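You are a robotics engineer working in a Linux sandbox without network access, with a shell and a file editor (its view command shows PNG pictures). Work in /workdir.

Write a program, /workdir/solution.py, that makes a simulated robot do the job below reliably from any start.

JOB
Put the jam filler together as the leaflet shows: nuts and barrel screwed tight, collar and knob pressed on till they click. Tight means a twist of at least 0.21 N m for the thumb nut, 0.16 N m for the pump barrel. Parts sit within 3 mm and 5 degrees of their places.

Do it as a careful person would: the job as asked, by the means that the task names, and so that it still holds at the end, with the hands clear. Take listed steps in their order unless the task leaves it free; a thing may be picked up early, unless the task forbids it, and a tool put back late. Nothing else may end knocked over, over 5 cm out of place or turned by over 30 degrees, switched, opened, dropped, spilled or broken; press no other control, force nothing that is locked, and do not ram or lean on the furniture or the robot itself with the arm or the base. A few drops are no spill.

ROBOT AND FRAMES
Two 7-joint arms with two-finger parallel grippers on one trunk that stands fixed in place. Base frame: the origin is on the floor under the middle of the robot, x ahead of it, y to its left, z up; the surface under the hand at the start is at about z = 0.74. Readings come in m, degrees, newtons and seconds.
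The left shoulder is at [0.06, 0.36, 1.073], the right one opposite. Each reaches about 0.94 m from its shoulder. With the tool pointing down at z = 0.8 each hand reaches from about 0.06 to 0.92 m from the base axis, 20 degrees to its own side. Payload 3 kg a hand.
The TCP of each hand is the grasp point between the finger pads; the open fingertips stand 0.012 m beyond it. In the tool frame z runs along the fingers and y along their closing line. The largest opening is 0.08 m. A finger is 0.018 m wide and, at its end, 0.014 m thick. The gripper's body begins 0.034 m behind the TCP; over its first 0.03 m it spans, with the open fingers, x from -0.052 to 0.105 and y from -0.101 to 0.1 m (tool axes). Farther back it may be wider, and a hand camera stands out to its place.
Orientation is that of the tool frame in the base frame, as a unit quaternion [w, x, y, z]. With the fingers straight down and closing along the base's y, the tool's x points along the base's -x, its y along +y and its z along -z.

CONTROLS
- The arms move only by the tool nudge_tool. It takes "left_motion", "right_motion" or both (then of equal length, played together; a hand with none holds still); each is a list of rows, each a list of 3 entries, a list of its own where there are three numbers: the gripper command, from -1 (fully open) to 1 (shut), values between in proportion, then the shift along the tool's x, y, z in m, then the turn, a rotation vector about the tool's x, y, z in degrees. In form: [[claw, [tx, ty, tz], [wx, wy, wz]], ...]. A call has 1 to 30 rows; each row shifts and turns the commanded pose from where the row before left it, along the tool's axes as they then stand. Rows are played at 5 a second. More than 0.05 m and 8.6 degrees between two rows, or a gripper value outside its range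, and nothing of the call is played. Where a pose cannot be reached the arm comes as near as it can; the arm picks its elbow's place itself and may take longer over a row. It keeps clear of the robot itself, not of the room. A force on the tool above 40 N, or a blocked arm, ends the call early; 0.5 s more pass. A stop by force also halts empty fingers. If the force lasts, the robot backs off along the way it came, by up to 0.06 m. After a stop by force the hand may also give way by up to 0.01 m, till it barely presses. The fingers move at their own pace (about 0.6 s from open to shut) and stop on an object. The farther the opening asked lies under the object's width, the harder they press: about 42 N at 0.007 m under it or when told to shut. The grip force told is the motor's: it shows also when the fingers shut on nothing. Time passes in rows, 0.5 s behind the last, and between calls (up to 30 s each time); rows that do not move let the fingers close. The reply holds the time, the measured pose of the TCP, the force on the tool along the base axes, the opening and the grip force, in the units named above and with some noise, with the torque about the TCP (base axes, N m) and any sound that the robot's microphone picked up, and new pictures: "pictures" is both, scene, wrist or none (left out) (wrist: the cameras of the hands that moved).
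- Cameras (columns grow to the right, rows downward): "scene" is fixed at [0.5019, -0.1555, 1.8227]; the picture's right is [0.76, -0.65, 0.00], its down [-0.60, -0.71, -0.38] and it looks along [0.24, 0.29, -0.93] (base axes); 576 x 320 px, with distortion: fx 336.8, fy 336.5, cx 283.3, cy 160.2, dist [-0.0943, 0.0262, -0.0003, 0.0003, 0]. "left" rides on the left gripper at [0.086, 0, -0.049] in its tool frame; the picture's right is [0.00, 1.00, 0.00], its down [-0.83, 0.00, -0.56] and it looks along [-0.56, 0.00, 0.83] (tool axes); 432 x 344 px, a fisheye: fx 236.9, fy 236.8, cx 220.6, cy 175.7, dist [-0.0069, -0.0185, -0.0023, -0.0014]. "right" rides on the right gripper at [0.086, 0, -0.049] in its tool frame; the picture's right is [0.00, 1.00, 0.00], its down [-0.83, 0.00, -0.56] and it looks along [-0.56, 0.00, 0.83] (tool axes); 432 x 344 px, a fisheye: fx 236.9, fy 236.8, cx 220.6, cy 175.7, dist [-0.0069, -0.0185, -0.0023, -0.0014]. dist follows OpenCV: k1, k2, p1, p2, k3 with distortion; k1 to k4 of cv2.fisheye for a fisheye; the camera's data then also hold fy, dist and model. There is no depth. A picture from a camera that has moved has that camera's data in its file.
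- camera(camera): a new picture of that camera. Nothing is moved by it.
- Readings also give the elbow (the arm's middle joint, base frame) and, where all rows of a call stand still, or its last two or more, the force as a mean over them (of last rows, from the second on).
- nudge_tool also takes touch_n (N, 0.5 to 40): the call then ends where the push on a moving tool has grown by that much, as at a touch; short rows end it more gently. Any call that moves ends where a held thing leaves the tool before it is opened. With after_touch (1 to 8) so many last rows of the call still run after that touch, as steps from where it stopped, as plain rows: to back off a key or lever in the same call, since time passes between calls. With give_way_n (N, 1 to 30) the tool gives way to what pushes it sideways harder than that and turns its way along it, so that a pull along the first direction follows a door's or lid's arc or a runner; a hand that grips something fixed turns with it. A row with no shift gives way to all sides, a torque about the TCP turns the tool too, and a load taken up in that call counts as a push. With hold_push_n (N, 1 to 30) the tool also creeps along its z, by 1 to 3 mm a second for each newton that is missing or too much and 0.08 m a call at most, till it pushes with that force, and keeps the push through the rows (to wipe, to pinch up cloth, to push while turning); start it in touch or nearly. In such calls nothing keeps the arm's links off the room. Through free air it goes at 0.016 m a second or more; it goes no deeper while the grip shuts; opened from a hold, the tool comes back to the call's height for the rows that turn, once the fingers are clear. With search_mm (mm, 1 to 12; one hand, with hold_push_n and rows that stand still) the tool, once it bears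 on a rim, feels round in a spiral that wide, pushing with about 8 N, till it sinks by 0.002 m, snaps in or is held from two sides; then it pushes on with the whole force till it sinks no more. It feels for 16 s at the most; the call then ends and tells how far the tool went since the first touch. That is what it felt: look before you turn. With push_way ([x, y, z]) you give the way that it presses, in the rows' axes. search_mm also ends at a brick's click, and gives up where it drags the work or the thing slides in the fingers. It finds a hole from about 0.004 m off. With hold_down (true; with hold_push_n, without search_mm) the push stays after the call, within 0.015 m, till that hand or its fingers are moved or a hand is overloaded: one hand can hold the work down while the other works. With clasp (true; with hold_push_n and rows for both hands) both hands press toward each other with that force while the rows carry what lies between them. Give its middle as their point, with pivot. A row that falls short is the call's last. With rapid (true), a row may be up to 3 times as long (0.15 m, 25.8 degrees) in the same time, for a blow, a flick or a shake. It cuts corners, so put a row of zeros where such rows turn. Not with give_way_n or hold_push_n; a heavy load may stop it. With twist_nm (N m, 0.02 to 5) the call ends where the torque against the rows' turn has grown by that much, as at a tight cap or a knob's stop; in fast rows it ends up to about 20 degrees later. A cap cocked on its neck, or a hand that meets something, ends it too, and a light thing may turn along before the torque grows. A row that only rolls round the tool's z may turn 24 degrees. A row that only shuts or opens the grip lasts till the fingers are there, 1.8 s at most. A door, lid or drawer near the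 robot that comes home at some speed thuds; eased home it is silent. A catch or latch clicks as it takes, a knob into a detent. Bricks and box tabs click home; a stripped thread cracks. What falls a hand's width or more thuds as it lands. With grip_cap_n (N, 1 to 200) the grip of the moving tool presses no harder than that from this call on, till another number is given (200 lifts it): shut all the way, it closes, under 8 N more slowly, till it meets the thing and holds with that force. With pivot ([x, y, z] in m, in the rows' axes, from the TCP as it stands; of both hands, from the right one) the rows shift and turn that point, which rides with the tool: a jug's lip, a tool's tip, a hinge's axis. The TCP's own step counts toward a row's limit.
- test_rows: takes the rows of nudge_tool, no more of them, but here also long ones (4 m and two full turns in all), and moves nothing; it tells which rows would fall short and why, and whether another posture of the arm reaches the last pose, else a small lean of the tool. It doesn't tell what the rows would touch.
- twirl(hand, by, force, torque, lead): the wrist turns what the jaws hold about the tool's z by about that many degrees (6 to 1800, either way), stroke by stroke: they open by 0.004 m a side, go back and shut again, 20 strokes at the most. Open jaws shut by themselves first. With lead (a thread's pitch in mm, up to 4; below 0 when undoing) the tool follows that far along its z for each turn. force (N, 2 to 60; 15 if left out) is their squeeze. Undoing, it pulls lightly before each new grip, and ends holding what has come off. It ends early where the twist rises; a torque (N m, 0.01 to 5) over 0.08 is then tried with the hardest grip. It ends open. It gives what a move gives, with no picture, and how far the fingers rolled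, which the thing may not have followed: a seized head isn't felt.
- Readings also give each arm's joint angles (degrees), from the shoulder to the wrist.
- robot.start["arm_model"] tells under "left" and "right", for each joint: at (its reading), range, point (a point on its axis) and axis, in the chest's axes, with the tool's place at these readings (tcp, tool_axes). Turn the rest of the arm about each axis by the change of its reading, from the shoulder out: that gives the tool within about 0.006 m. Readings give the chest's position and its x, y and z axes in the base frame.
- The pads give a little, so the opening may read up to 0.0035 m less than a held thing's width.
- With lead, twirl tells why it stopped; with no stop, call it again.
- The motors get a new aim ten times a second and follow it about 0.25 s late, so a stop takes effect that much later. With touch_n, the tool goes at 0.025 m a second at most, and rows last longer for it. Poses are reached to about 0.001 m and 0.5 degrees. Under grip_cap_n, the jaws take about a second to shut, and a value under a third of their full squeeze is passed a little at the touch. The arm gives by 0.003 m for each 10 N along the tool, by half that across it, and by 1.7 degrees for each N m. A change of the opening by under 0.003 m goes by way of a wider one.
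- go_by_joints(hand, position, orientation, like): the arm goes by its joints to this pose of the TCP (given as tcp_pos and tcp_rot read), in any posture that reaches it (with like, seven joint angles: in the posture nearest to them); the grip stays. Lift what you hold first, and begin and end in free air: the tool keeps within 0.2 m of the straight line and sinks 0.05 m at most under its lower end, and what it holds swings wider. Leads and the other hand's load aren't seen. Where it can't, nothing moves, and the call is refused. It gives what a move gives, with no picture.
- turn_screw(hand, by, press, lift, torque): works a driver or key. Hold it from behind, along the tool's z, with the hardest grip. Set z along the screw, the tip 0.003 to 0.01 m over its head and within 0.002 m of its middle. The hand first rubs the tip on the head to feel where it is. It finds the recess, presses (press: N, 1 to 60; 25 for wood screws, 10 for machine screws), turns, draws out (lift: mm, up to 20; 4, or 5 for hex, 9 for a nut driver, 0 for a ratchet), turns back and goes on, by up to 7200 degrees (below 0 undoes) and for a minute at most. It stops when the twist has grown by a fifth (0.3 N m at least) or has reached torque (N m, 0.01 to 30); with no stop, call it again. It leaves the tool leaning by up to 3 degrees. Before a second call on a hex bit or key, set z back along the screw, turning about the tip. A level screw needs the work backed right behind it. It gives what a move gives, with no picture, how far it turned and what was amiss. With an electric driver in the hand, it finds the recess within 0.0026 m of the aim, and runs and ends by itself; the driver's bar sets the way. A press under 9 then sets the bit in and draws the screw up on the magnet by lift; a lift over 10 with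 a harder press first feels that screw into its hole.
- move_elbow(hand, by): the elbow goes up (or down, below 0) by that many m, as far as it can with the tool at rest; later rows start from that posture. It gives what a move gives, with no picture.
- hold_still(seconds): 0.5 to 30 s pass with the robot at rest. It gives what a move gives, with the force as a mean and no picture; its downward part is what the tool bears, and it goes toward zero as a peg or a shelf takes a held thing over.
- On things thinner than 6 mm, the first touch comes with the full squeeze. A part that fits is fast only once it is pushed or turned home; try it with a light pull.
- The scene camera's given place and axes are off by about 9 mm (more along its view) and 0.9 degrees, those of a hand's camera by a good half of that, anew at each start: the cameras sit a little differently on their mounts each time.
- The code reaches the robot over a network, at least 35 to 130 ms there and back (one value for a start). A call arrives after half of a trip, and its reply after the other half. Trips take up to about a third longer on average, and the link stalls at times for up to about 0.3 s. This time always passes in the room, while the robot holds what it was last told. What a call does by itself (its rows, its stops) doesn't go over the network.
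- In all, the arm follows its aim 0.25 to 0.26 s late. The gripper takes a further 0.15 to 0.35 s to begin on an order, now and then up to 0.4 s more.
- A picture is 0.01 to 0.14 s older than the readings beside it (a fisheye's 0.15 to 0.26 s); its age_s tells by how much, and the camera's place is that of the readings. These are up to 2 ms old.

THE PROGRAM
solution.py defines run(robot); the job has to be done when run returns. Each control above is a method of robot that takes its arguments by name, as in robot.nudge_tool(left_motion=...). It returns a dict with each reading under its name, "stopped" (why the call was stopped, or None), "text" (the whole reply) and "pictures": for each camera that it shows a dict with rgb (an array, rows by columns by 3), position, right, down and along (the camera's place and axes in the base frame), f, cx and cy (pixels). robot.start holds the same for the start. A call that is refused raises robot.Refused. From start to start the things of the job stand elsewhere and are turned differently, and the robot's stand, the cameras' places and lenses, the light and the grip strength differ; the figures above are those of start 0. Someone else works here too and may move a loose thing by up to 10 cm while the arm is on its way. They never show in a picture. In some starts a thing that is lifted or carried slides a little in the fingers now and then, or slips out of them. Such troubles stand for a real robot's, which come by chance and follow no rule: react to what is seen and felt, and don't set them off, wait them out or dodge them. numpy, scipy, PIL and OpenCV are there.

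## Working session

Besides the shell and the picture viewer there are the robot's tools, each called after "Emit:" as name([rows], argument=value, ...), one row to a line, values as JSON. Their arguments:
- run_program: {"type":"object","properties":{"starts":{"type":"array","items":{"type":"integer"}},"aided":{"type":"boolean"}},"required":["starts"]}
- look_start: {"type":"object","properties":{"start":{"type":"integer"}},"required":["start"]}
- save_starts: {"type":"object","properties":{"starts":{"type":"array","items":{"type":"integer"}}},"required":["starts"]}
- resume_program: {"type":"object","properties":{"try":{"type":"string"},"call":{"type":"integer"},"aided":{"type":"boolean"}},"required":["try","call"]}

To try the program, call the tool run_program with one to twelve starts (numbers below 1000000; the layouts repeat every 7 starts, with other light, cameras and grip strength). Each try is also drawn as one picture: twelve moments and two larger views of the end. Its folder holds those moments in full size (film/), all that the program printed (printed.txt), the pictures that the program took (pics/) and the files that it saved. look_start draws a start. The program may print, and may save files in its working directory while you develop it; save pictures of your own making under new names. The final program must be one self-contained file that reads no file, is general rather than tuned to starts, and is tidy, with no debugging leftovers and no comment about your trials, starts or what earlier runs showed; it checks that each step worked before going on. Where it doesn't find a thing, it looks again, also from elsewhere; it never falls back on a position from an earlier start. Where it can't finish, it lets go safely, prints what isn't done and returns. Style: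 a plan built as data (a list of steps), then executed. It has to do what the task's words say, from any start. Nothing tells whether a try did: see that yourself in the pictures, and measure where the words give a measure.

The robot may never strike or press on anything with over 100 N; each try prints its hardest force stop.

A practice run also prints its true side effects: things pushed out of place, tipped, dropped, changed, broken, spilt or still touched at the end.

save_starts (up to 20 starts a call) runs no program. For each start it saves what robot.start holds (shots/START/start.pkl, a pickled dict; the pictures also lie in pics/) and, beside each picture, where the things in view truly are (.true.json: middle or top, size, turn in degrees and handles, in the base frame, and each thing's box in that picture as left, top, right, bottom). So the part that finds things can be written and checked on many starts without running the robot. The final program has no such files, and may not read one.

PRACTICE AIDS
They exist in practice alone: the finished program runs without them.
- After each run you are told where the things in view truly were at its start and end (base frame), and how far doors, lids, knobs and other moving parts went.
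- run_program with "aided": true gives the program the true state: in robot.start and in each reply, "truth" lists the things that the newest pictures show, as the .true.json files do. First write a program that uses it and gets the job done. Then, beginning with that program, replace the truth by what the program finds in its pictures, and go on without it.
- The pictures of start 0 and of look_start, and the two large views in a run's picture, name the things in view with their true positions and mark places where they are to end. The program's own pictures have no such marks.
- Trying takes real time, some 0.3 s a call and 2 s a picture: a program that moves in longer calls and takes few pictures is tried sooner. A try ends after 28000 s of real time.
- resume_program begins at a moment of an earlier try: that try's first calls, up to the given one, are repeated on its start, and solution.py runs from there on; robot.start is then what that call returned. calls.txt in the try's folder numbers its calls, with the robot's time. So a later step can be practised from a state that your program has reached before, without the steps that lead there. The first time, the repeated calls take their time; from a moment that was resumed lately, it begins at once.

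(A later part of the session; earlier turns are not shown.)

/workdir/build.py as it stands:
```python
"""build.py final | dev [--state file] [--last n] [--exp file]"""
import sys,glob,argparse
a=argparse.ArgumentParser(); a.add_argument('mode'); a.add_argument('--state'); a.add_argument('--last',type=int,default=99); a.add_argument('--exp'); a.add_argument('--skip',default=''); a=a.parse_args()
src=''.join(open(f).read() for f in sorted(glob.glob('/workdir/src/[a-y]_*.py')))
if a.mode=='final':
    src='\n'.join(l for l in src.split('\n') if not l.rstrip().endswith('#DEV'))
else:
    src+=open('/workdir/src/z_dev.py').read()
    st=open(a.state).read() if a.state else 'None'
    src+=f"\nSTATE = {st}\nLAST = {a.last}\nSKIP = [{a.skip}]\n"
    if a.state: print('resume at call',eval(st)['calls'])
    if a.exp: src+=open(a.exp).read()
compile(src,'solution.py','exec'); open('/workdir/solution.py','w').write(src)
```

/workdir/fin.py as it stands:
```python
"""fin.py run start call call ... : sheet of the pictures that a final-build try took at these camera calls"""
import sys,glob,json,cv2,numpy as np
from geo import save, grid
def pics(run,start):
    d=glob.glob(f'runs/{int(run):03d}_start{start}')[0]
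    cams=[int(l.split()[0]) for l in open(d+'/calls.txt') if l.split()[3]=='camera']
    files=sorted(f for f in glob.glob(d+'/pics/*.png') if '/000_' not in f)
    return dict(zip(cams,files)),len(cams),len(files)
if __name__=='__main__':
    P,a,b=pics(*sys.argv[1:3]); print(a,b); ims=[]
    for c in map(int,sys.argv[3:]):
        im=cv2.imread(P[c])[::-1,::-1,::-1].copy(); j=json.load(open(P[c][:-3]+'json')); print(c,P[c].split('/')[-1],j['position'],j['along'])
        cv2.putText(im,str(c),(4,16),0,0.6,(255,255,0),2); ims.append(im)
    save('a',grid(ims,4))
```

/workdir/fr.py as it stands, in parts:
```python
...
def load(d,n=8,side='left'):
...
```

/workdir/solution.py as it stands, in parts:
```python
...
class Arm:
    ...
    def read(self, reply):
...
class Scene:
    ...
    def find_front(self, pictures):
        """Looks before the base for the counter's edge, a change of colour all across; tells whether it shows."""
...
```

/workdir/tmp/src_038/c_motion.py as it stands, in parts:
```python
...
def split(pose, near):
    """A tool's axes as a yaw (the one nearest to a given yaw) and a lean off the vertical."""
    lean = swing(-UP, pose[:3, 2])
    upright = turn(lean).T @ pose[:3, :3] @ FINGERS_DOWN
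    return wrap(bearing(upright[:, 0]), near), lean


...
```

View /workdir/runs/038_start131/film.png

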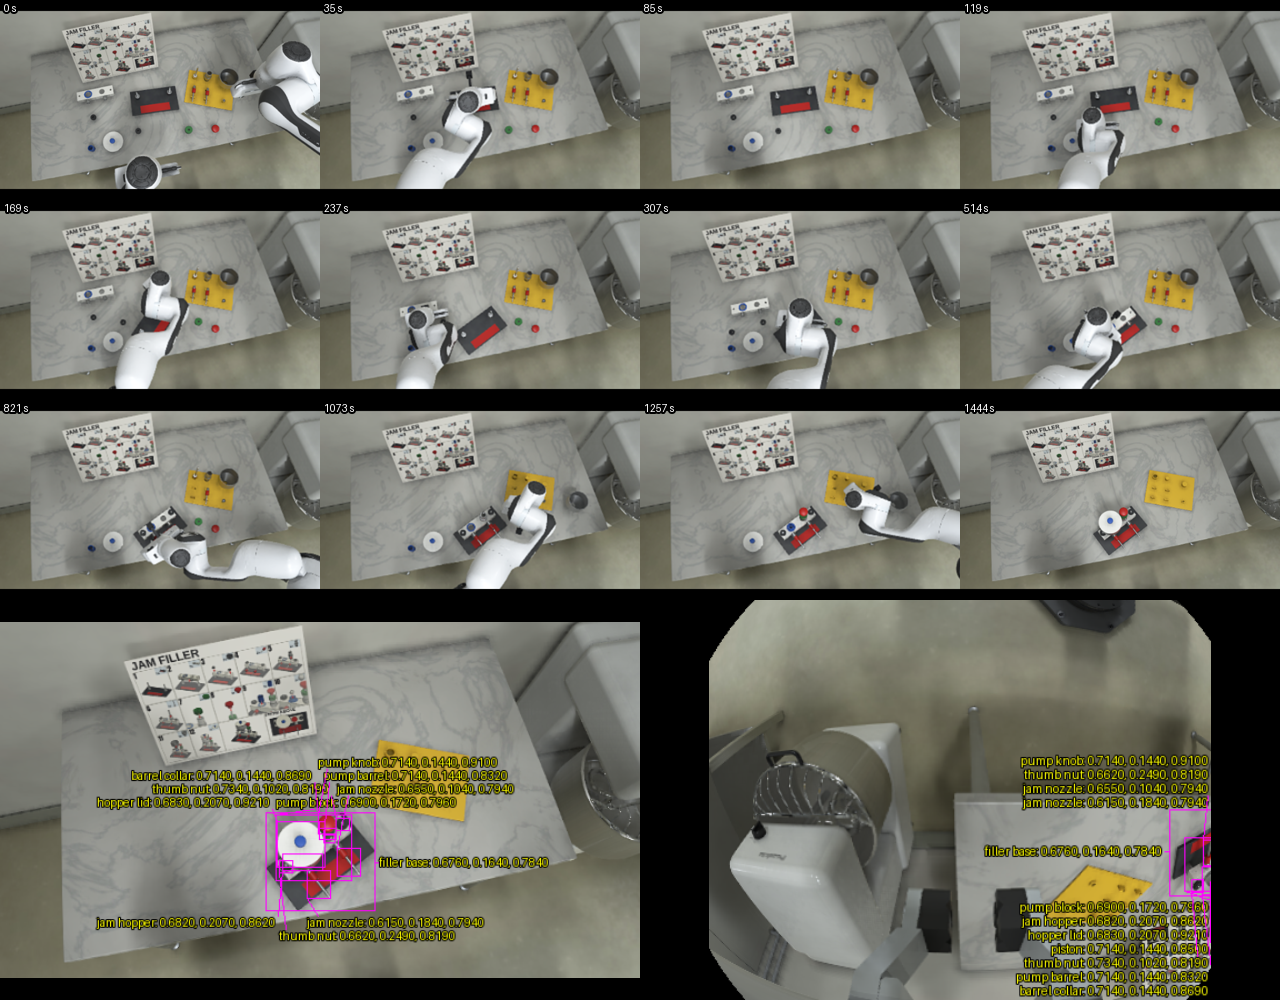

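```bash
cd /workdir; python3 - <<'E'
import json
from fin import pics
P,a,b=pics(38,131)
T={int(l.split()[0]):float(l.split()[1]) for l in open('runs/038_start131/calls.txt')}
for c,f in P.items():
    if 400<c<560:
        j=json.load(open(f[:-3]+'json')); print(c,T[c],f.split('_')[-1][0],j['position'])
print([(c,round(T[c]-T[c-1],1)) for c in range(440,530)])
E
```

```text
403 1019.2 l [0.7907, 0.1825, 0.9458]
407 1030.6 r [0.8333, -0.1103, 0.8596]
411 1035.4 r [0.8316, -0.11, 0.8113]
415 1042.5 r [0.6415, 0.0802, 0.9835]
418 1044.8 r [0.6425, 0.0813, 0.9557]
426 1062.3 r [0.6422, 0.0834, 0.9007]
430 1073.6 l [0.6112, 0.0068, 0.862]
433 1077.5 l [0.6119, 0.0081, 0.8198]
438 1084.8 l [0.642, 0.1696, 1.0323]
441 1087.1 l [0.6426, 0.1653, 1.005]
449 1102.0 l [0.6427, 0.1687, 0.9794]
452 1106.6 l [0.5551, -0.0491, 0.8598]
455 1110.7 l [0.5535, -0.0512, 0.8145]
462 1119.9 l [0.6324, 0.1703, 1.0308]
465 1122.1 l [0.6319, 0.1718, 1.0005]
479 1153.9 l [0.6283, 0.1712, 1.0059]
486 1164.6 l [0.7103, 0.0894, 0.986]
489 1168.9 l [0.7129, 0.1311, 0.9679]
505 1195.5 l [0.6427, 0.1663, 1.0282]
508 1199.6 l [0.6408, 0.1677, 0.9824]
515 1207.1 l [0.6416, 0.1671, 1.0245]
518 1212.2 l [0.5739, 0.4887, 0.8783]
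521 1216.0 l [0.5737, 0.4881, 0.8364]
527 1225.0 l [0.6571, 0.1353, 0.9555]
530 1227.2 l [0.6592, 0.1368, 0.9282]
538 1240.6 l [0.657, 0.1354, 0.9277]
542 1250.8 r [0.7729, -0.2286, 0.8968]
545 1254.8 r [0.7745, -0.2272, 0.8503]
551 1265.0 r [0.7268, 0.2052, 0.9852]
554 1267.2 r [0.7277, 0.2061, 0.9561]
[(440, 1.0), (441, 0.1), (442, 1.2), (443, 0.7), (444, 6.6), (445, 2.8), (446, 1.2), (447, 1.3), (448, 1.1), (449, 0.0), (450, 3.5), (451, 1.1), (452, 0.0), (453, 3.0), (454, 1.0), (455, 0.1), (456, 0.8), (457, 0.7), (458, 0.8), (459, 1.6), (460, 4.2), (461, 1.0), (462, 0.1), (463, 1.1), (464, 1.1), (465, 0.0), (466, 1.2), (467, 0.8), (468, 0.7), (469, 3.5), (470, 2.7), (471, 4.2), (472, 2.8), (473, 4.5), (474, 2.7), (475, 5.1), (476, 1.2), (477, 1.3), (478, 1.1), (479, 0.0), (480, 1.2), (481, 0.9), (482, 1.4), (483, 1.1), (484, 5.0), (485, 1.1), (486, 0.0), (487, 3.2), (488, 1.0), (489, 0.1), (490, 1.8), (491, 1.7), (492, 2.2), (493, 1.2), (494, 2.0), (495, 1.3), (496, 3.3), (497, 1.1), (498, 1.6), (499, 1.0), (500, 1.0), (501, 1.3), (502, 1.1), (503, 4.9), (504, 1.0), (505, 0.1), (506, 3.0), (507, 1.0), (508, 0.1), (509, 0.9), (510, 1.7), (511, 1.3), (512, 1.2), (513, 1.3), (514, 1.1), (515, 0.0), (516, 4.0), (517, 1.0), (518, 0.1), (519, 2.7), (520, 1.1), (521, 0.0), (522, 0.8), (523, 0.8), (524, 1.6), (525, 4.7), (526, 1.0), (527, 0.1), (528, 1.1), (529, 1.1)]
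```

```bash
cd /workdir
cat > unused.py <<'E'
import ast,collections,re
src=open('solution.py').read(); t=ast.parse(src); words=collections.Counter(re.findall(r'\w+',src))
for n in ast.walk(t):
    if isinstance(n,(ast.FunctionDef,ast.ClassDef)) and words[n.name]<2 and not n.name.startswith('__'): print('unused def',n.name)
    if isinstance(n,(ast.Import,ast.ImportFrom)):
        for a in n.names:
            if words[a.asname or a.name]<2: print('unused import',a.name)
    if isinstance(n,ast.FunctionDef):
        st={x.id for x in ast.walk(n) if isinstance(x,ast.Name) and isinstance(x.ctx,ast.Store)}|{a.arg for a in n.args.args}
        ld={x.id for x in ast.walk(n) if isinstance(x,ast.Name) and isinstance(x.ctx,ast.Load)}
        if st-ld-{'_','self'}: print('unused local',n.name,st-ld-{'_','self'})
for n in t.body:
    if isinstance(n,ast.Assign):
        for x in ast.walk(n.targets[0]):
            if isinstance(x,ast.Name) and words[x.id]<2: print('unused const',x.id)
st={x.attr for x in ast.walk(t) if isinstance(x,ast.Attribute) and isinstance(x.ctx,ast.Store)}; ld={x.attr for x in ast.walk(t) if isinstance(x,ast.Attribute) and isinstance(x.ctx,ast.Load)}
print('attrs',st-ld)
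E
python3 unused.py; python3 build.py dev; grep -n "limit" src/z_dev.py | cut -c1-200
```

```text
attrs set()
62:            if DEV['time'] > DEV.get('limit', 2600): raise Stop()
```

Emit:
run_program(starts=[131,139,140,141,142,143,144,145,146,147,148,149], aided=true)

```text
start 131: the program ran to its end; ended at 1520 s after 663 calls; force stops 0; side effects: none; picture: runs/039_start131/film.png
truly, at the start (base frame, m): filler base middle [0.832, 0.165, 0.784], turned -93.0 degrees; pump block middle [0.916, 0.458, 0.756], turned -89.0 degrees; jam nozzle middle [0.824, -0.04, 0.762], turned -112.0 degrees; jam nozzle middle [0.798, -0.104, 0.762], turned -112.0 degrees; valve cage middle [0.647, 0.508, 0.758], turned -123.0 degrees; valve ball middle [0.757, -0.185, 0.759], turned -112.0 degrees; jam hopper middle [0.847, -0.216, 0.796], turned -112.0 degrees; hopper lid middle [0.663, 0.402, 0.757], turned -98.0 degrees; piston middle [0.921, -0.074, 0.802], turned -112.0 degrees; thumb nut middle [0.691, 0.272, 0.747], turned -70.0 degrees; thumb nut middle [0.804, 0.485, 0.747], turned -97.0 degrees; pump barrel middle [0.897, -0.134, 0.783], turned -112.0 degrees; barrel collar middle [0.648, 0.027, 0.748], turned -77.0 degrees; pump knob middle [0.625, -0.101, 0.755], turned -114.0 degrees; draining board middle [0.836, -0.136, 0.752], turned -112.0 degrees
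truly, at the end (base frame, m): filler base middle [0.681, 0.171, 0.784], turned -66.0 degrees; pump block middle [0.696, 0.178, 0.796], turned -66.0 degrees; jam nozzle middle [0.621, 0.194, 0.794], turned -66.0 degrees; jam nozzle middle [0.658, 0.112, 0.794], turned -66.0 degrees; jam hopper middle [0.69, 0.215, 0.862], turned -107.0 degrees; hopper lid middle [0.69, 0.214, 0.921], turned -109.0 degrees; piston middle [0.719, 0.149, 0.85], turned -23.0 degrees; thumb nut middle [0.738, 0.106, 0.819], turned -101.0 degrees; thumb nut middle [0.671, 0.256, 0.819], turned -139.0 degrees; pump barrel middle [0.719, 0.149, 0.832], turned -95.0 degrees; barrel collar middle [0.719, 0.149, 0.869], turned -68.0 degrees; pump knob middle [0.719, 0.149, 0.91], turned -96.0 degrees
block onto the studs: the block is not where it was
piston into the barrel: the piston does not go in
piston into the barrel: the piston does not go in
the jam filler is put together
step 17 time 1519.7 pics 133 real 2210

start 139: the program ran to its end; ended at 1306 s after 573 calls; force stops 0; side effects: none; picture: runs/039_start139/film.png
truly, at the start (base frame, m): filler base middle [0.761, 0.171, 0.784], turned -66.0 degrees; pump block middle [0.861, 0.43, 0.756], turned -91.0 degrees; jam nozzle middle [0.841, -0.059, 0.762], turned -117.0 degrees; jam nozzle middle [0.809, -0.122, 0.762], turned -117.0 degrees; valve cage middle [0.772, 0.516, 0.758], turned -57.0 degrees; valve ball middle [0.762, -0.199, 0.759], turned -117.0 degrees; jam hopper middle [0.85, -0.237, 0.796], turned -117.0 degrees; hopper lid middle [0.664, 0.432, 0.757], turned -59.0 degrees; piston middle [0.935, -0.101, 0.802], turned -117.0 degrees; thumb nut middle [0.783, 0.364, 0.747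], turned -122.0 degrees; thumb nut middle [0.781, 0.441, 0.747], turned -85.0 degrees; pump barrel middle [0.906, -0.159, 0.783], turned -117.0 degrees; barrel collar middle [0.609, 0.0, 0.748], turned -83.0 degrees; pump knob middle [0.622, -0.141, 0.755], turned -71.0 degrees; draining board middle [0.845, -0.157, 0.752], turned -117.0 degrees
truly, at the end (base frame, m): filler base middle [0.676, 0.173, 0.784], turned -74.0 degrees; pump block middle [0.693, 0.178, 0.796], turned -74.0 degrees; jam nozzle middle [0.62, 0.204, 0.794], turned -74.0 degrees; jam nozzle middle [0.645, 0.117, 0.794], turned -73.0 degrees; jam hopper middle [0.69, 0.215, 0.862], turned -42.0 degrees; hopper lid middle [0.691, 0.215, 0.921], turned -74.0 degrees; piston middle [0.711, 0.146, 0.85], turned -85.0 degrees; thumb nut middle [0.677, 0.258, 0.819], turned -176.0 degrees; thumb nut middle [0.724, 0.101, 0.819], turned -122.0 degrees; pump barrel middle [0.711, 0.146, 0.832], turned -93.0 degrees; barrel collar middle [0.711, 0.146, 0.869], turned -51.0 degrees; pump knob middle [0.711, 0.146, 0.91], turned -44.0 degrees
lid onto the hopper: the lid is not where it was
the jam filler is put together
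step 17 time 1305.9 pics 118 real 1928

start 140: the program ran to its end; ended at 1310 s after 582 calls; force stops 0; side effects: none; picture: runs/039_start140/film.png
truly, at the start (base frame, m): filler base middle [0.794, 0.173, 0.784], turned -75.0 degrees; pump block middle [0.916, 0.46, 0.756], turned -106.0 degrees; jam nozzle middle [0.758, -0.077, 0.762], turned -89.0 degrees; jam nozzle middle [0.759, -0.147, 0.762], turned -89.0 degrees; valve cage middle [0.774, 0.525, 0.758], turned -105.0 degrees; valve ball middle [0.754, -0.237, 0.759], turned -89.0 degrees; jam hopper middle [0.849, -0.23, 0.796], turned -89.0 degrees; hopper lid middle [0.679, 0.439, 0.757], turned -79.0 degrees; piston middle [0.861, -0.07, 0.802], turned -89.0 degrees; thumb nut middle [0.647, 0.26, 0.747], turned -58.0 degrees; thumb nut middle [0.741, 0.343, 0.747], turned -86.0 degrees; pump barrel middle [0.862, -0.135, 0.783], turned -89.0 degrees; barrel collar middle [0.611, 0.09, 0.748], turned -74.0 degrees; pump knob middle [0.658, -0.091, 0.755], turned -86.0 degrees; draining board middle [0.808, -0.161, 0.752], turned -89.0 degrees
truly, at the end (base frame, m): filler base middle [0.682, 0.17, 0.784], turned -67.0 degrees; pump block middle [0.696, 0.177, 0.796], turned -67.0 degrees; jam nozzle middle [0.622, 0.194, 0.794], turned -67.0 degrees; jam nozzle middle [0.657, 0.111, 0.794], turned -67.0 degrees; jam hopper middle [0.691, 0.213, 0.862], turned -98.0 degrees; hopper lid middle [0.692, 0.213, 0.921], turned -92.0 degrees; piston middle [0.718, 0.147, 0.85], turned -67.0 degrees; thumb nut middle [0.737, 0.104, 0.819], turned -90.0 degrees; thumb nut middle [0.673, 0.255, 0.819], turned -131.0 degrees; pump barrel middle [0.718, 0.147,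 0.832], turned -83.0 degrees; barrel collar middle [0.718, 0.147, 0.869], turned -74.0 degrees; pump knob middle [0.718, 0.147, 0.91], turned -73.0 degrees
the jam filler is put together
step 17 time 1309.7 pics 121 real 1834

start 141: the program ran to its end; ended at 1401 s after 661 calls; force stops 0; side effects: none; picture: runs/039_start141/film.png
truly, at the start (base frame, m): filler base middle [0.757, 0.166, 0.784], turned -62.0 degrees; pump block middle [0.87, 0.479, 0.756], turned -108.0 degrees; jam nozzle middle [0.747, -0.043, 0.762], turned -87.0 degrees; jam nozzle middle [0.75, -0.113, 0.762], turned -87.0 degrees; valve cage middle [0.775, 0.49, 0.758], turned -79.0 degrees; valve ball middle [0.747, -0.203, 0.759], turned -87.0 degrees; jam hopper middle [0.842, -0.194, 0.796], turned -87.0 degrees; hopper lid middle [0.672, 0.452, 0.757], turned -77.0 degrees; piston middle [0.85, -0.033, 0.802], turned -87.0 degrees; thumb nut middle [0.7, 0.338, 0.747], turned -94.0 degrees; thumb nut middle [0.877, 0.343, 0.747], turned -88.0 degrees; pump barrel middle [0.853, -0.098, 0.783], turned -87.0 degrees; barrel collar middle [0.586, 0.006, 0.748], turned -89.0 degrees; pump knob middle [0.64, -0.087, 0.755], turned -95.0 degrees; draining board middle [0.799, -0.126, 0.752], turned -87.0 degrees
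truly, at the end (base frame, m): filler base middle [0.675, 0.175, 0.784], turned -72.0 degrees; pump block middle [0.691, 0.18, 0.796], turned -72.0 degrees; jam nozzle middle [0.618, 0.203, 0.794], turned -72.0 degrees; jam nozzle middle [0.646, 0.118, 0.794], turned -72.0 degrees; jam hopper middle [0.69, 0.217, 0.862], turned 4.0 degrees; hopper lid middle [0.689, 0.217, 0.921], turned -94.0 degrees; piston middle [0.711, 0.149, 0.85], turned -72.0 degrees; thumb nut middle [0.724, 0.105, 0.819], turned 176.0 degrees; thumb nut middle [0.674, 0.261, 0.819], turned -117.0 degrees; pump barrel middle [0.711, 0.149, 0.832], turned -44.0 degrees; barrel collar middle [0.711, 0.149, 0.869], turned -52.0 degrees; pump knob middle [0.711, 0.149, 0.91], turned -69.0 degrees
block onto the studs: the block is not where it was
pump barrel screwed tight: the right hand did not arrive (stopped in row 10 (right hand): the held thing left the tool; the commanded pose is now the measured one)
valve ball into the cage: the ball is not where it was
the jam filler is put together
step 17 time 1401.2 pics 134 real 1894

start 142: the program ran to its end; ended at 1282 s after 572 calls; force stops 0; side effects: none; picture: runs/039_start142/film.png
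truly, at the start (base frame, m): filler base middle [0.812, 0.155, 0.784], turned -109.0 degrees; pump block middle [0.844, 0.427, 0.756], turned -86.0 degrees; jam nozzle middle [0.778, -0.04, 0.762], turned -91.0 degrees; jam nozzle middle [0.776, -0.11, 0.762], turned -91.0 degrees; valve cage middle [0.765, 0.549, 0.758], turned -114.0 degrees; valve ball middle [0.767, -0.199, 0.759], turned -91.0 degrees; jam hopper middle [0.862, -0.196, 0.796], turned -91.0 degrees; hopper lid middle [0.662, 0.45, 0.757], turned -80.0 degrees; piston middle [0.881, -0.037, 0.802], turned -91.0 degrees; thumb nut middle [0.658, 0.296, 0.747], turned -105.0 degrees; thumb nut middle [0.761, 0.354, 0.747], turned -88.0 degrees; pump barrel middle [0.879, -0.102, 0.783], turned -91.0 degrees; barrel collar middle [0.604, 0.034, 0.748], turned -82.0 degrees; pump knob middle [0.671, -0.103, 0.755], turned -75.0 degrees; draining board middle [0.824, -0.126, 0.752], turned -91.0 degrees
truly, at the end (base frame, m): filler base middle [0.679, 0.168, 0.784], turned -67.0 degrees; pump block middle [0.694, 0.175, 0.796], turned -66.0 degrees; jam nozzle middle [0.619, 0.19, 0.794], turned -66.0 degrees; jam nozzle middle [0.656, 0.109, 0.794], turned -66.0 degrees; jam hopper middle [0.689, 0.211, 0.862], turned 11.0 degrees; hopper lid middle [0.689, 0.211, 0.921], turned -92.0 degrees; piston middle [0.716, 0.146, 0.85], turned -80.0 degrees; thumb nut middle [0.735, 0.102, 0.819], turned -133.0 degrees; thumb nut middle [0.67, 0.253, 0.819], turned -113.0 degrees; pump barrel middle [0.717, 0.145, 0.832], turned -75.0 degrees; barrel collar middle [0.717, 0.145, 0.869], turned -27.0 degrees; pump knob middle [0.716, 0.146, 0.91], turned -64.0 degrees
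block onto the studs: the fingers met something on their way to the block
block onto the studs: the block is not where it was
the jam filler is put together
step 17 time 1281.8 pics 120 real 1727

start 143: the program ran to its end; ended at 1311 s after 532 calls; force stops 0; side effects: none; picture: runs/039_start143/film.png
truly, at the start (base frame, m): filler base middle [0.787, 0.187, 0.784], turned -109.0 degrees; pump block middle [0.915, 0.453, 0.756], turned -98.0 degrees; jam nozzle middle [0.758, -0.008, 0.762], turned -91.0 degrees; jam nozzle middle [0.757, -0.078, 0.762], turned -91.0 degrees; valve cage middle [0.799, 0.534, 0.758], turned -86.0 degrees; valve ball middle [0.748, -0.168, 0.759], turned -91.0 degrees; jam hopper middle [0.843, -0.164, 0.796], turned -91.0 degrees; hopper lid middle [0.665, 0.46, 0.757], turned -116.0 degrees; piston middle [0.861, -0.005, 0.802], turned -91.0 degrees; thumb nut middle [0.823, 0.393, 0.747], turned -109.0 degrees; thumb nut middle [0.827, 0.455, 0.747], turned -76.0 degrees; pump barrel middle [0.86, -0.07, 0.783], turned -91.0 degrees; barrel collar middle [0.588, -0.003, 0.748], turned -99.0 degrees; pump knob middle [0.619, -0.108, 0.755], turned -101.0 degrees; draining board middle [0.804, -0.094, 0.752], turned -91.0 degrees
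truly, at the end (base frame, m): filler base middle [0.68, 0.178, 0.784], turned -69.0 degrees; pump block middle [0.694, 0.184, 0.796], turned -69.0 degrees; jam nozzle middle [0.621, 0.203, 0.794], turned -68.0 degrees; jam nozzle middle [0.653, 0.119, 0.794], turned -68.0 degrees; jam hopper middle [0.691, 0.22, 0.862], turned -82.0 degrees; hopper lid middle [0.692, 0.22, 0.921], turned -131.0 degrees; piston middle [0.716, 0.154, 0.85], turned -85.0 degrees; thumb nut middle [0.674, 0.263, 0.819], turned -143.0 degrees; thumb nut middle [0.733, 0.11, 0.819], turned -95.0 degrees; pump barrel middle [0.716, 0.153, 0.832], turned -83.0 degrees; barrel collar middle [0.716, 0.153, 0.869], turned -73.0 degrees; pump knob middle [0.716, 0.154, 0.91], turned -87.0 degrees
the jam filler is put together
step 17 time 1310.9 pics 111 real 1847

start 144: the program ran to its end; ended at 1380 s after 580 calls; force stops 0; side effects: none; picture: runs/039_start144/film.png
truly, at the start (base frame, m): filler base middle [0.77, 0.162, 0.784], turned -68.0 degrees; pump block middle [0.844, 0.432, 0.756], turned -96.0 degrees; jam nozzle middle [0.78, -0.081, 0.762], turned -87.0 degrees; jam nozzle middle [0.783, -0.151, 0.762], turned -87.0 degrees; valve cage middle [0.766, 0.481, 0.758], turned -81.0 degrees; valve ball middle [0.78, -0.241, 0.759], turned -87.0 degrees; jam hopper middle [0.875, -0.232, 0.796], turned -87.0 degrees; hopper lid middle [0.672, 0.455, 0.757], turned -98.0 degrees; piston middle [0.882, -0.071, 0.802], turned -87.0 degrees; thumb nut middle [0.752, 0.335, 0.747], turned -84.0 degrees; thumb nut middle [0.642, 0.338, 0.747], turned -87.0 degrees; pump barrel middle [0.885, -0.136, 0.783], turned -87.0 degrees; barrel collar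 middle [0.658, -0.038, 0.748], turned -110.0 degrees; pump knob middle [0.648, -0.114, 0.755], turned -119.0 degrees; draining board middle [0.832, -0.164, 0.752], turned -87.0 degrees
truly, at the end (base frame, m): filler base middle [0.67, 0.176, 0.784], turned -75.0 degrees; pump block middle [0.686, 0.181, 0.796], turned -75.0 degrees; jam nozzle middle [0.614, 0.21, 0.794], turned -76.0 degrees; jam nozzle middle [0.637, 0.122, 0.794], turned -75.0 degrees; jam hopper middle [0.685, 0.219, 0.862], turned -64.0 degrees; hopper lid middle [0.686, 0.219, 0.921], turned -125.0 degrees; piston middle [0.703, 0.149, 0.85], turned -58.0 degrees; thumb nut middle [0.673, 0.262, 0.819], turned -142.0 degrees; thumb nut middle [0.716, 0.104, 0.819], turned -62.0 degrees; pump barrel middle [0.703, 0.149, 0.832], turned -75.0 degrees; barrel collar middle [0.703, 0.149, 0.869], turned -95.0 degrees; pump knob middle [0.703, 0.149, 0.91], turned -80.0 degrees
right thumb nut screwed tight: the left hand did not arrive (stopped in row 10 (left hand): the held thing left the tool; the commanded pose is now the measured one)
the jam filler is put together
step 17 time 1380.3 pics 118 real 1889

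start 145: the program ran to its end; ended at 1382 s after 622 calls; force stops 0; side effects: none; picture: runs/039_start145/film.png
truly, at the start (base frame, m): filler base middle [0.832, 0.165, 0.784], turned -93.0 degrees; pump block middle [0.916, 0.458, 0.756], turned -89.0 degrees; jam nozzle middle [0.824, -0.04, 0.762], turned -112.0 degrees; jam nozzle middle [0.798, -0.104, 0.762], turned -112.0 degrees; valve cage middle [0.647, 0.508, 0.758], turned -123.0 degrees; valve ball middle [0.757, -0.185, 0.759], turned -112.0 degrees; jam hopper middle [0.847, -0.216, 0.796], turned -112.0 degrees; hopper lid middle [0.663, 0.402, 0.757], turned -98.0 degrees; piston middle [0.921, -0.074, 0.802], turned -112.0 degrees; thumb nut middle [0.691, 0.272, 0.747], turned -70.0 degrees; thumb nut middle [0.804, 0.485, 0.747], turned -97.0 degrees; pump barrel middle [0.897, -0.134, 0.783], turned -112.0 degrees; barrel collar middle [0.648, 0.027, 0.748], turned -77.0 degrees; pump knob middle [0.625, -0.101, 0.755], turned -114.0 degrees
truly, at the end (base frame, m): filler base middle [0.68, 0.168, 0.784], turned -67.0 degrees; pump block middle [0.694, 0.174, 0.796], turned -66.0 degrees; jam nozzle middle [0.62, 0.19, 0.794], turned -66.0 degrees; jam nozzle middle [0.656, 0.107, 0.794], turned -66.0 degrees; jam hopper middle [0.689, 0.21, 0.862], turned -17.0 degrees; hopper lid middle [0.69, 0.211, 0.921], turned -111.0 degrees; piston middle [0.717, 0.145, 0.85], turned -95.0 degrees; thumb nut middle [0.735, 0.102, 0.819], turned -97.0 degrees; thumb nut middle [0.67, 0.253, 0.819], turned -144.0 degrees; pump barrel middle [0.717, 0.144, 0.832], turned -83.0 degrees; barrel collar middle [0.717, 0.144, 0.869], turned -68.0 degrees; pump knob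 middle [0.717, 0.145, 0.91], turned -102.0 degrees
collar pressed onto the barrel: the collar is not where it was
the jam filler is put together
step 17 time 1382.4 pics 129 real 1802

start 146: the program ran to its end; ended at 1269 s after 556 calls; force stops 0; side effects: none; picture: runs/039_start146/film.png
truly, at the start (base frame, m): filler base middle [0.761, 0.171, 0.784], turned -66.0 degrees; pump block middle [0.861, 0.43, 0.756], turned -91.0 degrees; jam nozzle middle [0.841, -0.059, 0.762], turned -117.0 degrees; jam nozzle middle [0.809, -0.122, 0.762], turned -117.0 degrees; valve cage middle [0.772, 0.516, 0.758], turned -57.0 degrees; valve ball middle [0.762, -0.199, 0.759], turned -117.0 degrees; jam hopper middle [0.85, -0.237, 0.796], turned -117.0 degrees; hopper lid middle [0.664, 0.432, 0.757], turned -59.0 degrees; piston middle [0.935, -0.101, 0.802], turned -117.0 degrees; thumb nut middle [0.783, 0.364, 0.747], turned -122.0 degrees; thumb nut middle [0.781, 0.441, 0.747], turned -85.0 degrees; pump barrel middle [0.906, -0.159, 0.783], turned -117.0 degrees; barrel collar middle [0.609, 0.0, 0.748], turned -83.0 degrees; pump knob middle [0.622, -0.141, 0.755], turned -71.0 degrees; draining board middle [0.845, -0.157, 0.752], turned -117.0 degrees
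truly, at the end (base frame, m): filler base middle [0.671, 0.175, 0.784], turned -75.0 degrees; pump block middle [0.687, 0.179, 0.796], turned -75.0 degrees; jam nozzle middle [0.616, 0.207, 0.794], turned -75.0 degrees; jam nozzle middle [0.639, 0.121, 0.794], turned -75.0 degrees; jam hopper middle [0.688, 0.216, 0.862], turned -42.0 degrees; hopper lid middle [0.687, 0.217, 0.921], turned -79.0 degrees; piston middle [0.705, 0.147, 0.85], turned -73.0 degrees; thumb nut middle [0.674, 0.261, 0.819], turned -53.0 degrees; thumb nut middle [0.717, 0.103, 0.819], turned -141.0 degrees; pump barrel middle [0.705, 0.147, 0.832], turned -107.0 degrees; barrel collar middle [0.705, 0.147, 0.869], turned -48.0 degrees; pump knob middle [0.705, 0.147, 0.91], turned -50.0 degrees
block onto the studs: the right nut is not where it was
the jam filler is put together
step 17 time 1268.5 pics 115 real 1729

start 147: the program ran to its end; ended at 1292 s after 610 calls; force stops 0; side effects: none; picture: runs/039_start147/film.png
truly, at the start (base frame, m): filler base middle [0.794, 0.173, 0.784], turned -75.0 degrees; pump block middle [0.916, 0.46, 0.756], turned -106.0 degrees; jam nozzle middle [0.758, -0.077, 0.762], turned -89.0 degrees; jam nozzle middle [0.759, -0.147, 0.762], turned -89.0 degrees; valve cage middle [0.774, 0.525, 0.758], turned -105.0 degrees; valve ball middle [0.754, -0.237, 0.759], turned -89.0 degrees; jam hopper middle [0.849, -0.23, 0.796], turned -89.0 degrees; hopper lid middle [0.679, 0.439, 0.757], turned -79.0 degrees; piston middle [0.861, -0.07, 0.802], turned -89.0 degrees; thumb nut middle [0.647, 0.26, 0.747], turned -58.0 degrees; thumb nut middle [0.741, 0.343, 0.747], turned -86.0 degrees; pump barrel middle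 [0.862, -0.135, 0.783], turned -89.0 degrees; barrel collar middle [0.611, 0.09, 0.748], turned -74.0 degrees; pump knob middle [0.658, -0.091, 0.755], turned -86.0 degrees; draining board middle [0.808, -0.161, 0.752], turned -89.0 degrees
truly, at the end (base frame, m): filler base middle [0.681, 0.169, 0.784], turned -66.0 degrees; pump block middle [0.696, 0.176, 0.796], turned -66.0 degrees; jam nozzle middle [0.622, 0.192, 0.794], turned -66.0 degrees; jam nozzle middle [0.658, 0.11, 0.794], turned -67.0 degrees; jam hopper middle [0.69, 0.212, 0.862], turned -107.0 degrees; hopper lid middle [0.69, 0.212, 0.921], turned -95.0 degrees; piston middle [0.719, 0.147, 0.85], turned -64.0 degrees; thumb nut middle [0.67, 0.254, 0.819], turned -50.0 degrees; thumb nut middle [0.737, 0.104, 0.819], turned -134.0 degrees; pump barrel middle [0.719, 0.146, 0.832], turned -77.0 degrees; barrel collar middle [0.719, 0.146, 0.869], turned -69.0 degrees; pump knob middle [0.719, 0.147, 0.91], turned -70.0 degrees
pump barrel screwed tight: the right hand did not arrive (stopped in row 8 (right hand): the held thing left the tool; the commanded pose is now the measured one)
the jam filler is put together
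step 17 time 1292.0 pics 129 real 1795

start 148: the program ran to its end; ended at 1252 s after 569 calls; force stops 0; side effects: none; picture: runs/039_start148/film.png
truly, at the start (base frame, m): filler base middle [0.757, 0.166, 0.784], turned -62.0 degrees; pump block middle [0.87, 0.479, 0.756], turned -108.0 degrees; jam nozzle middle [0.747, -0.043, 0.762], turned -87.0 degrees; jam nozzle middle [0.75, -0.113, 0.762], turned -87.0 degrees; valve cage middle [0.775, 0.49, 0.758], turned -79.0 degrees; valve ball middle [0.747, -0.203, 0.759], turned -87.0 degrees; jam hopper middle [0.842, -0.194, 0.796], turned -87.0 degrees; hopper lid middle [0.672, 0.452, 0.757], turned -77.0 degrees; piston middle [0.85, -0.033, 0.802], turned -87.0 degrees; thumb nut middle [0.7, 0.338, 0.747], turned -94.0 degrees; thumb nut middle [0.877, 0.343, 0.747], turned -88.0 degrees; pump barrel middle [0.853, -0.098, 0.783], turned -87.0 degrees; barrel collar middle [0.586, 0.006, 0.748], turned -89.0 degrees; pump knob middle [0.64, -0.087, 0.755], turned -95.0 degrees; draining board middle [0.799, -0.126, 0.752], turned -87.0 degrees
truly, at the end (base frame, m): filler base middle [0.677, 0.172, 0.784], turned -73.0 degrees; pump block middle [0.692, 0.176, 0.796], turned -72.0 degrees; jam nozzle middle [0.62, 0.2, 0.794], turned -72.0 degrees; jam nozzle middle [0.647, 0.114, 0.794], turned -73.0 degrees; jam hopper middle [0.69, 0.212, 0.862], turned -9.0 degrees; hopper lid middle [0.691, 0.212, 0.921], turned -92.0 degrees; piston middle [0.712, 0.144, 0.85], turned -71.0 degrees; thumb nut middle [0.726, 0.101, 0.819], turned 178.0 degrees; thumb nut middle [0.677, 0.257, 0.819], turned -116.0 degrees; pump barrel middle [0.712, 0.144, 0.832],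 turned -82.0 degrees; barrel collar middle [0.712, 0.144, 0.869], turned -51.0 degrees; pump knob middle [0.712, 0.144, 0.91], turned -70.0 degrees
block onto the studs: the cage is not where it was
the jam filler is put together
step 17 time 1252.3 pics 116 real 1721

start 149: the program ran to its end; ended at 1490 s after 651 calls; force stops 0; side effects: none; picture: runs/039_start149/film.png
truly, at the start (base frame, m): filler base middle [0.812, 0.155, 0.784], turned -109.0 degrees; pump block middle [0.844, 0.427, 0.756], turned -86.0 degrees; jam nozzle middle [0.778, -0.04, 0.762], turned -91.0 degrees; jam nozzle middle [0.776, -0.11, 0.762], turned -91.0 degrees; valve cage middle [0.765, 0.549, 0.758], turned -114.0 degrees; valve ball middle [0.767, -0.199, 0.759], turned -91.0 degrees; jam hopper middle [0.862, -0.196, 0.796], turned -91.0 degrees; hopper lid middle [0.662, 0.45, 0.757], turned -80.0 degrees; piston middle [0.881, -0.037, 0.802], turned -91.0 degrees; thumb nut middle [0.658, 0.296, 0.747], turned -105.0 degrees; thumb nut middle [0.761, 0.354, 0.747], turned -88.0 degrees; pump barrel middle [0.879, -0.102, 0.783], turned -91.0 degrees; barrel collar middle [0.604, 0.034, 0.748], turned -82.0 degrees; pump knob middle [0.671, -0.103, 0.755], turned -75.0 degrees; draining board middle [0.824, -0.126, 0.752], turned -91.0 degrees
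truly, at the end (base frame, m): filler base middle [0.679, 0.166, 0.784], turned -65.0 degrees; pump block middle [0.694, 0.172, 0.796], turned -65.0 degrees; jam nozzle middle [0.619, 0.187, 0.794], turned -65.0 degrees; jam nozzle middle [0.658, 0.105, 0.794], turned -64.0 degrees; jam hopper middle [0.688, 0.208, 0.862], turned 2.0 degrees; hopper lid middle [0.688, 0.209, 0.921], turned -108.0 degrees; piston middle [0.718, 0.144, 0.85], turned -66.0 degrees; thumb nut middle [0.737, 0.102, 0.819], turned -135.0 degrees; thumb nut middle [0.667, 0.251, 0.819], turned -119.0 degrees; pump barrel middle [0.718, 0.143, 0.832], turned -78.0 degrees; barrel collar middle [0.718, 0.143, 0.869], turned -37.0 degrees; pump knob middle [0.718, 0.144, 0.91], turned 2.0 degrees
block onto the studs: the fingers met something on their way to the block
block onto the studs: the block is not where it was
block onto the studs: the left hand did not arrive (stopped in row 13 (left hand): the held thing left the tool; the commanded pose is now the measured one)
piston into the barrel: the right hand did not arrive (stopped in row 9 (right hand): the held thing left the tool; the commanded pose is now the measured one)
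piston into the barrel: the piston does not go in
piston into the barrel: there is no room to put the piston down
the jam filler is put together
step 17 time 1490.1 pics 139 real 2076
```

```bash
cd /workdir && G='piston|felt|searched|SETBACK|TOUCH|hp|confirm base|sound barrel|TRUE pump barrel' W=165 ./lg 39 131 '=====.10' | sed '/===== 11/,$d' | head -60 | sed 's/ J [-0-9 ]*/ /'; echo; grep -h -o 'heard: [a-z, ]*' runs/039_*/log.txt | sort | uniq -c; grep -h ' edge ' runs/039_*/log.txt | awk '{printf "%s %s; ", $3,$4}'
```

```text
1041.7 ===== 10 piston into the barrel
1042.9 choose piston right 0 39.892 -4 50
1070.6 held piston q 0.82 pic 92 [721. 149. 890.2] yaw -96.1 lean [ 0. -0.5] d [0.9 1.2 1.2] err [-0.5 -0.1 6.2] tyaw -96.0 ttilt 1
1083.7 #429 r 26 {touch_n: 4} [717. 146.1 898.1] y38.7 t49.4 F -0.6 0.5 0.0 M 0.04 0.08 0.01 w 7.1 34.7 TOUCH21
1083.7 felt True [0.2511 0.1036 6.2299]
1100.9 #430 r 5 {hp: 8, search_mm: 3} [718.9 145.9 897.7] y37.9 t50.1 F -2.8 3.4 6.2 M 0.39 0.14 0.04 w 6.6 35.2 went: [0.0017, 0.0, -0.0005]
1100.9 searched [-0.1743 2.6031 5.8878]
1117.6 #431 r 5 {hp: 8, search_mm: 3} [718. 143.4 897.4] y37.1 t50.3 F -1.0 5.6 8.1 M 0.52 0.08 0.0 w 7.3 35.0 went: [-0.0009, -0.0027, -0.0
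1117.6 searched [1.8621 1.0671 5.5964]
1134.4 #432 r 5 {hp: 8, search_mm: 3} [719. 146.5 896.7] y38.9 t49.9 F -4.1 2.4 7.3 M 0.22 0.31 0.0 w 6.7 35.1 went: [0.0011, 0.0032, -0.0007]
1134.4 searched [-0.2748 2.6777 4.8675]
1140.4 SETBACK the piston does not go in
1140.4 ===== 10 piston into the barrel
1148.4 held piston q 0.79 pic 94 [717.4 150.4 889.7] yaw -96.1 lean [-0.1 -0. ] d [-0.1 0.2 0.8] err [0.4 1.5 5.7] tyaw -67.0 ttilt 1
1153.2 #448 r 30 {touch_n: 4} [716.7 145.5 972.1] y38.6 t49.7 F 0.0 -0.4 0.3 M -0.02 -0.04 -0.04 w 7.0 34.9 TOUCH4
1153.2 felt True [ 0.232 0.0274 81.0002]
1170.3 #449 r 5 {hp: 8, search_mm: 3} [718.8 144.6 971.4] y37.4 t50.1 F -0.8 3.3 7.2 M 0.31 0.08 -0.03 w 7.1 35.3 went: [0.0024, -0.0009, -0.0
1170.3 searched [ 0.4528 1.9304 80.351 ]
1187.1 #450 r 5 {hp: 8, search_mm: 3} [715.5 144.4 971. ] y37.8 t50.2 F 0.9 0.3 6.9 M -0.03 -0.15 0.0 w 7.1 35.3 went: [-0.0033, 0.0001, -0.00
1187.1 searched [ 0.4613 -0.8343 79.932 ]
1203.8 #451 r 5 {hp: 8, search_mm: 3} [716.2 141.3 971. ] y37.8 t50.4 F 1.0 1.4 7.7 M 0.16 -0.1 0.01 w 7.2 35.6 went: [0.0008, -0.0032, -0.000
1203.8 searched [ 3.4377 -0.9985 79.9548]
1205.9 SETBACK the piston does not go in
1205.9 ===== 10 piston into the barrel
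1215.0 held piston q 0.85 pic 96 [846.7 88.6 755.3] yaw -90.3 lean [ 0.3 -0.3] d [-2.8 -2.4 -7.2] err [-0.7 1.4 -2.7] tyaw -49.0 ttilt 5
1218.1 #463 r 10 {touch_n: 2} [846.8 88. 842.4] y44.9 t49.5 F 0.1 -0.5 0.5 M 0.03 -0.03 0.02 w 6.9 35.2 TOUCH10
1220.9 choose piston left 0 45.559 -26 20
1247.7 held piston q 0.90 pic 100 [721.9 148.6 888.3] yaw 23.6 lean [ 0.2 -0.7] d [ 1.3 0.1 -0.3] err [0.2 0.4 0.3] tyaw -23.0 ttilt 0
1262.5 #488 l 25 {touch_n: 4} [717.9 149.1 894.7] y-21.3 t19.4 F 0.0 0.1 -0.6 M 0.0 -0.03 -0.01 w 7.1 34.7 TOUCH24
1262.5 felt True [-0.0778 -0.6364 -0.12 ]
1266.1 sound piston q 1.00 pic 101 [719.2 149.3 793.5] yaw -66.5 lean [ 0.1 -0.1] d [-0. -0. -0.2] err [ 0.2 0.2 -0.5] tyaw -23.0 ttilt 0
1266.1 TRUE piston [0.719, 0.149, 0.85] -23.0 0 [0.794, 0.906] [35.8 0.2 70. ]
1296.2 #511 l 6 {touch_n: 4} [719.9 148.8 877.1] y-21.2 t10.1 F 5.4 -0.6 -2.1 M 0.1 0.05 0.01 w 35.4 34.4 heard: snap TOUCH5
1296.2 felt True [-0.5018 0.808 0.4935]
1326.6 #535 l 14 {touch_n: 4} [719.1 149. 919.3] y-21.6 t0.8 F 0.1 1.1 -0.4 M 0.05 0.0 0.01 w 36.1 35.4 heard: snap TOUCH14
1326.6 felt True [-0.2459 0.4902 -0.1244]
1355.6 #558 l 18 {touch_n: 4} [689.2 213.3 843.7] y68.9 t9.6 F -0.3 -0.3 -0.5 M 0.0 0.06 -0.01 w 27.3 35.0 TOUCH4
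1355.6 felt True [ 0.7149 -0.9702 18.1062]
1359.4 #559 l 5 {hp: 8, search_mm: 3} [689.7 214.5 825.8] y68.8 t9.6 F 0.8 0.2 0.5 M -0.03 -0.03 -0.01 w 27.3 35.1 went: [0.0001, 0.0005, -0.
1359.4 searched [-0.1745 -0.0246 0.2061]
1405.8 felt [-0.0675 -0.4002 21.1778]
1460.8 #618 r 18 {touch_n: 4} [685.1 169.5 902.9] y-6.1 t9.8 F -0.1 0.2 -2.3 M -0.07 0.02 -0.01 w 2.4 35.4 TOUCH18
1460.8 felt True [-1.1268 0.7031 0.4711]
1494.7 #642 l 11 {touch_n: 4} [690.4 213.9 934. ] y-6.0 t1.3 F 1.1 -0.2 0.7 M 0.03 -0.02 0.02 w 22.2 34.9 TOUCH10
1494.7 felt True [0.2422 0.7299 0.6521]

     24 heard: snap stopped in row 
0.548 0.8; 0.55 0.823; 0.55 0.811; 0.548 0.815; 0.55 0.815; 0.548 0.835; 0.548 0.818; 0.548 0.828; 0.548 0.828; 0.548 0.811; 0.548 0.811; 0.55 0.837; 
```

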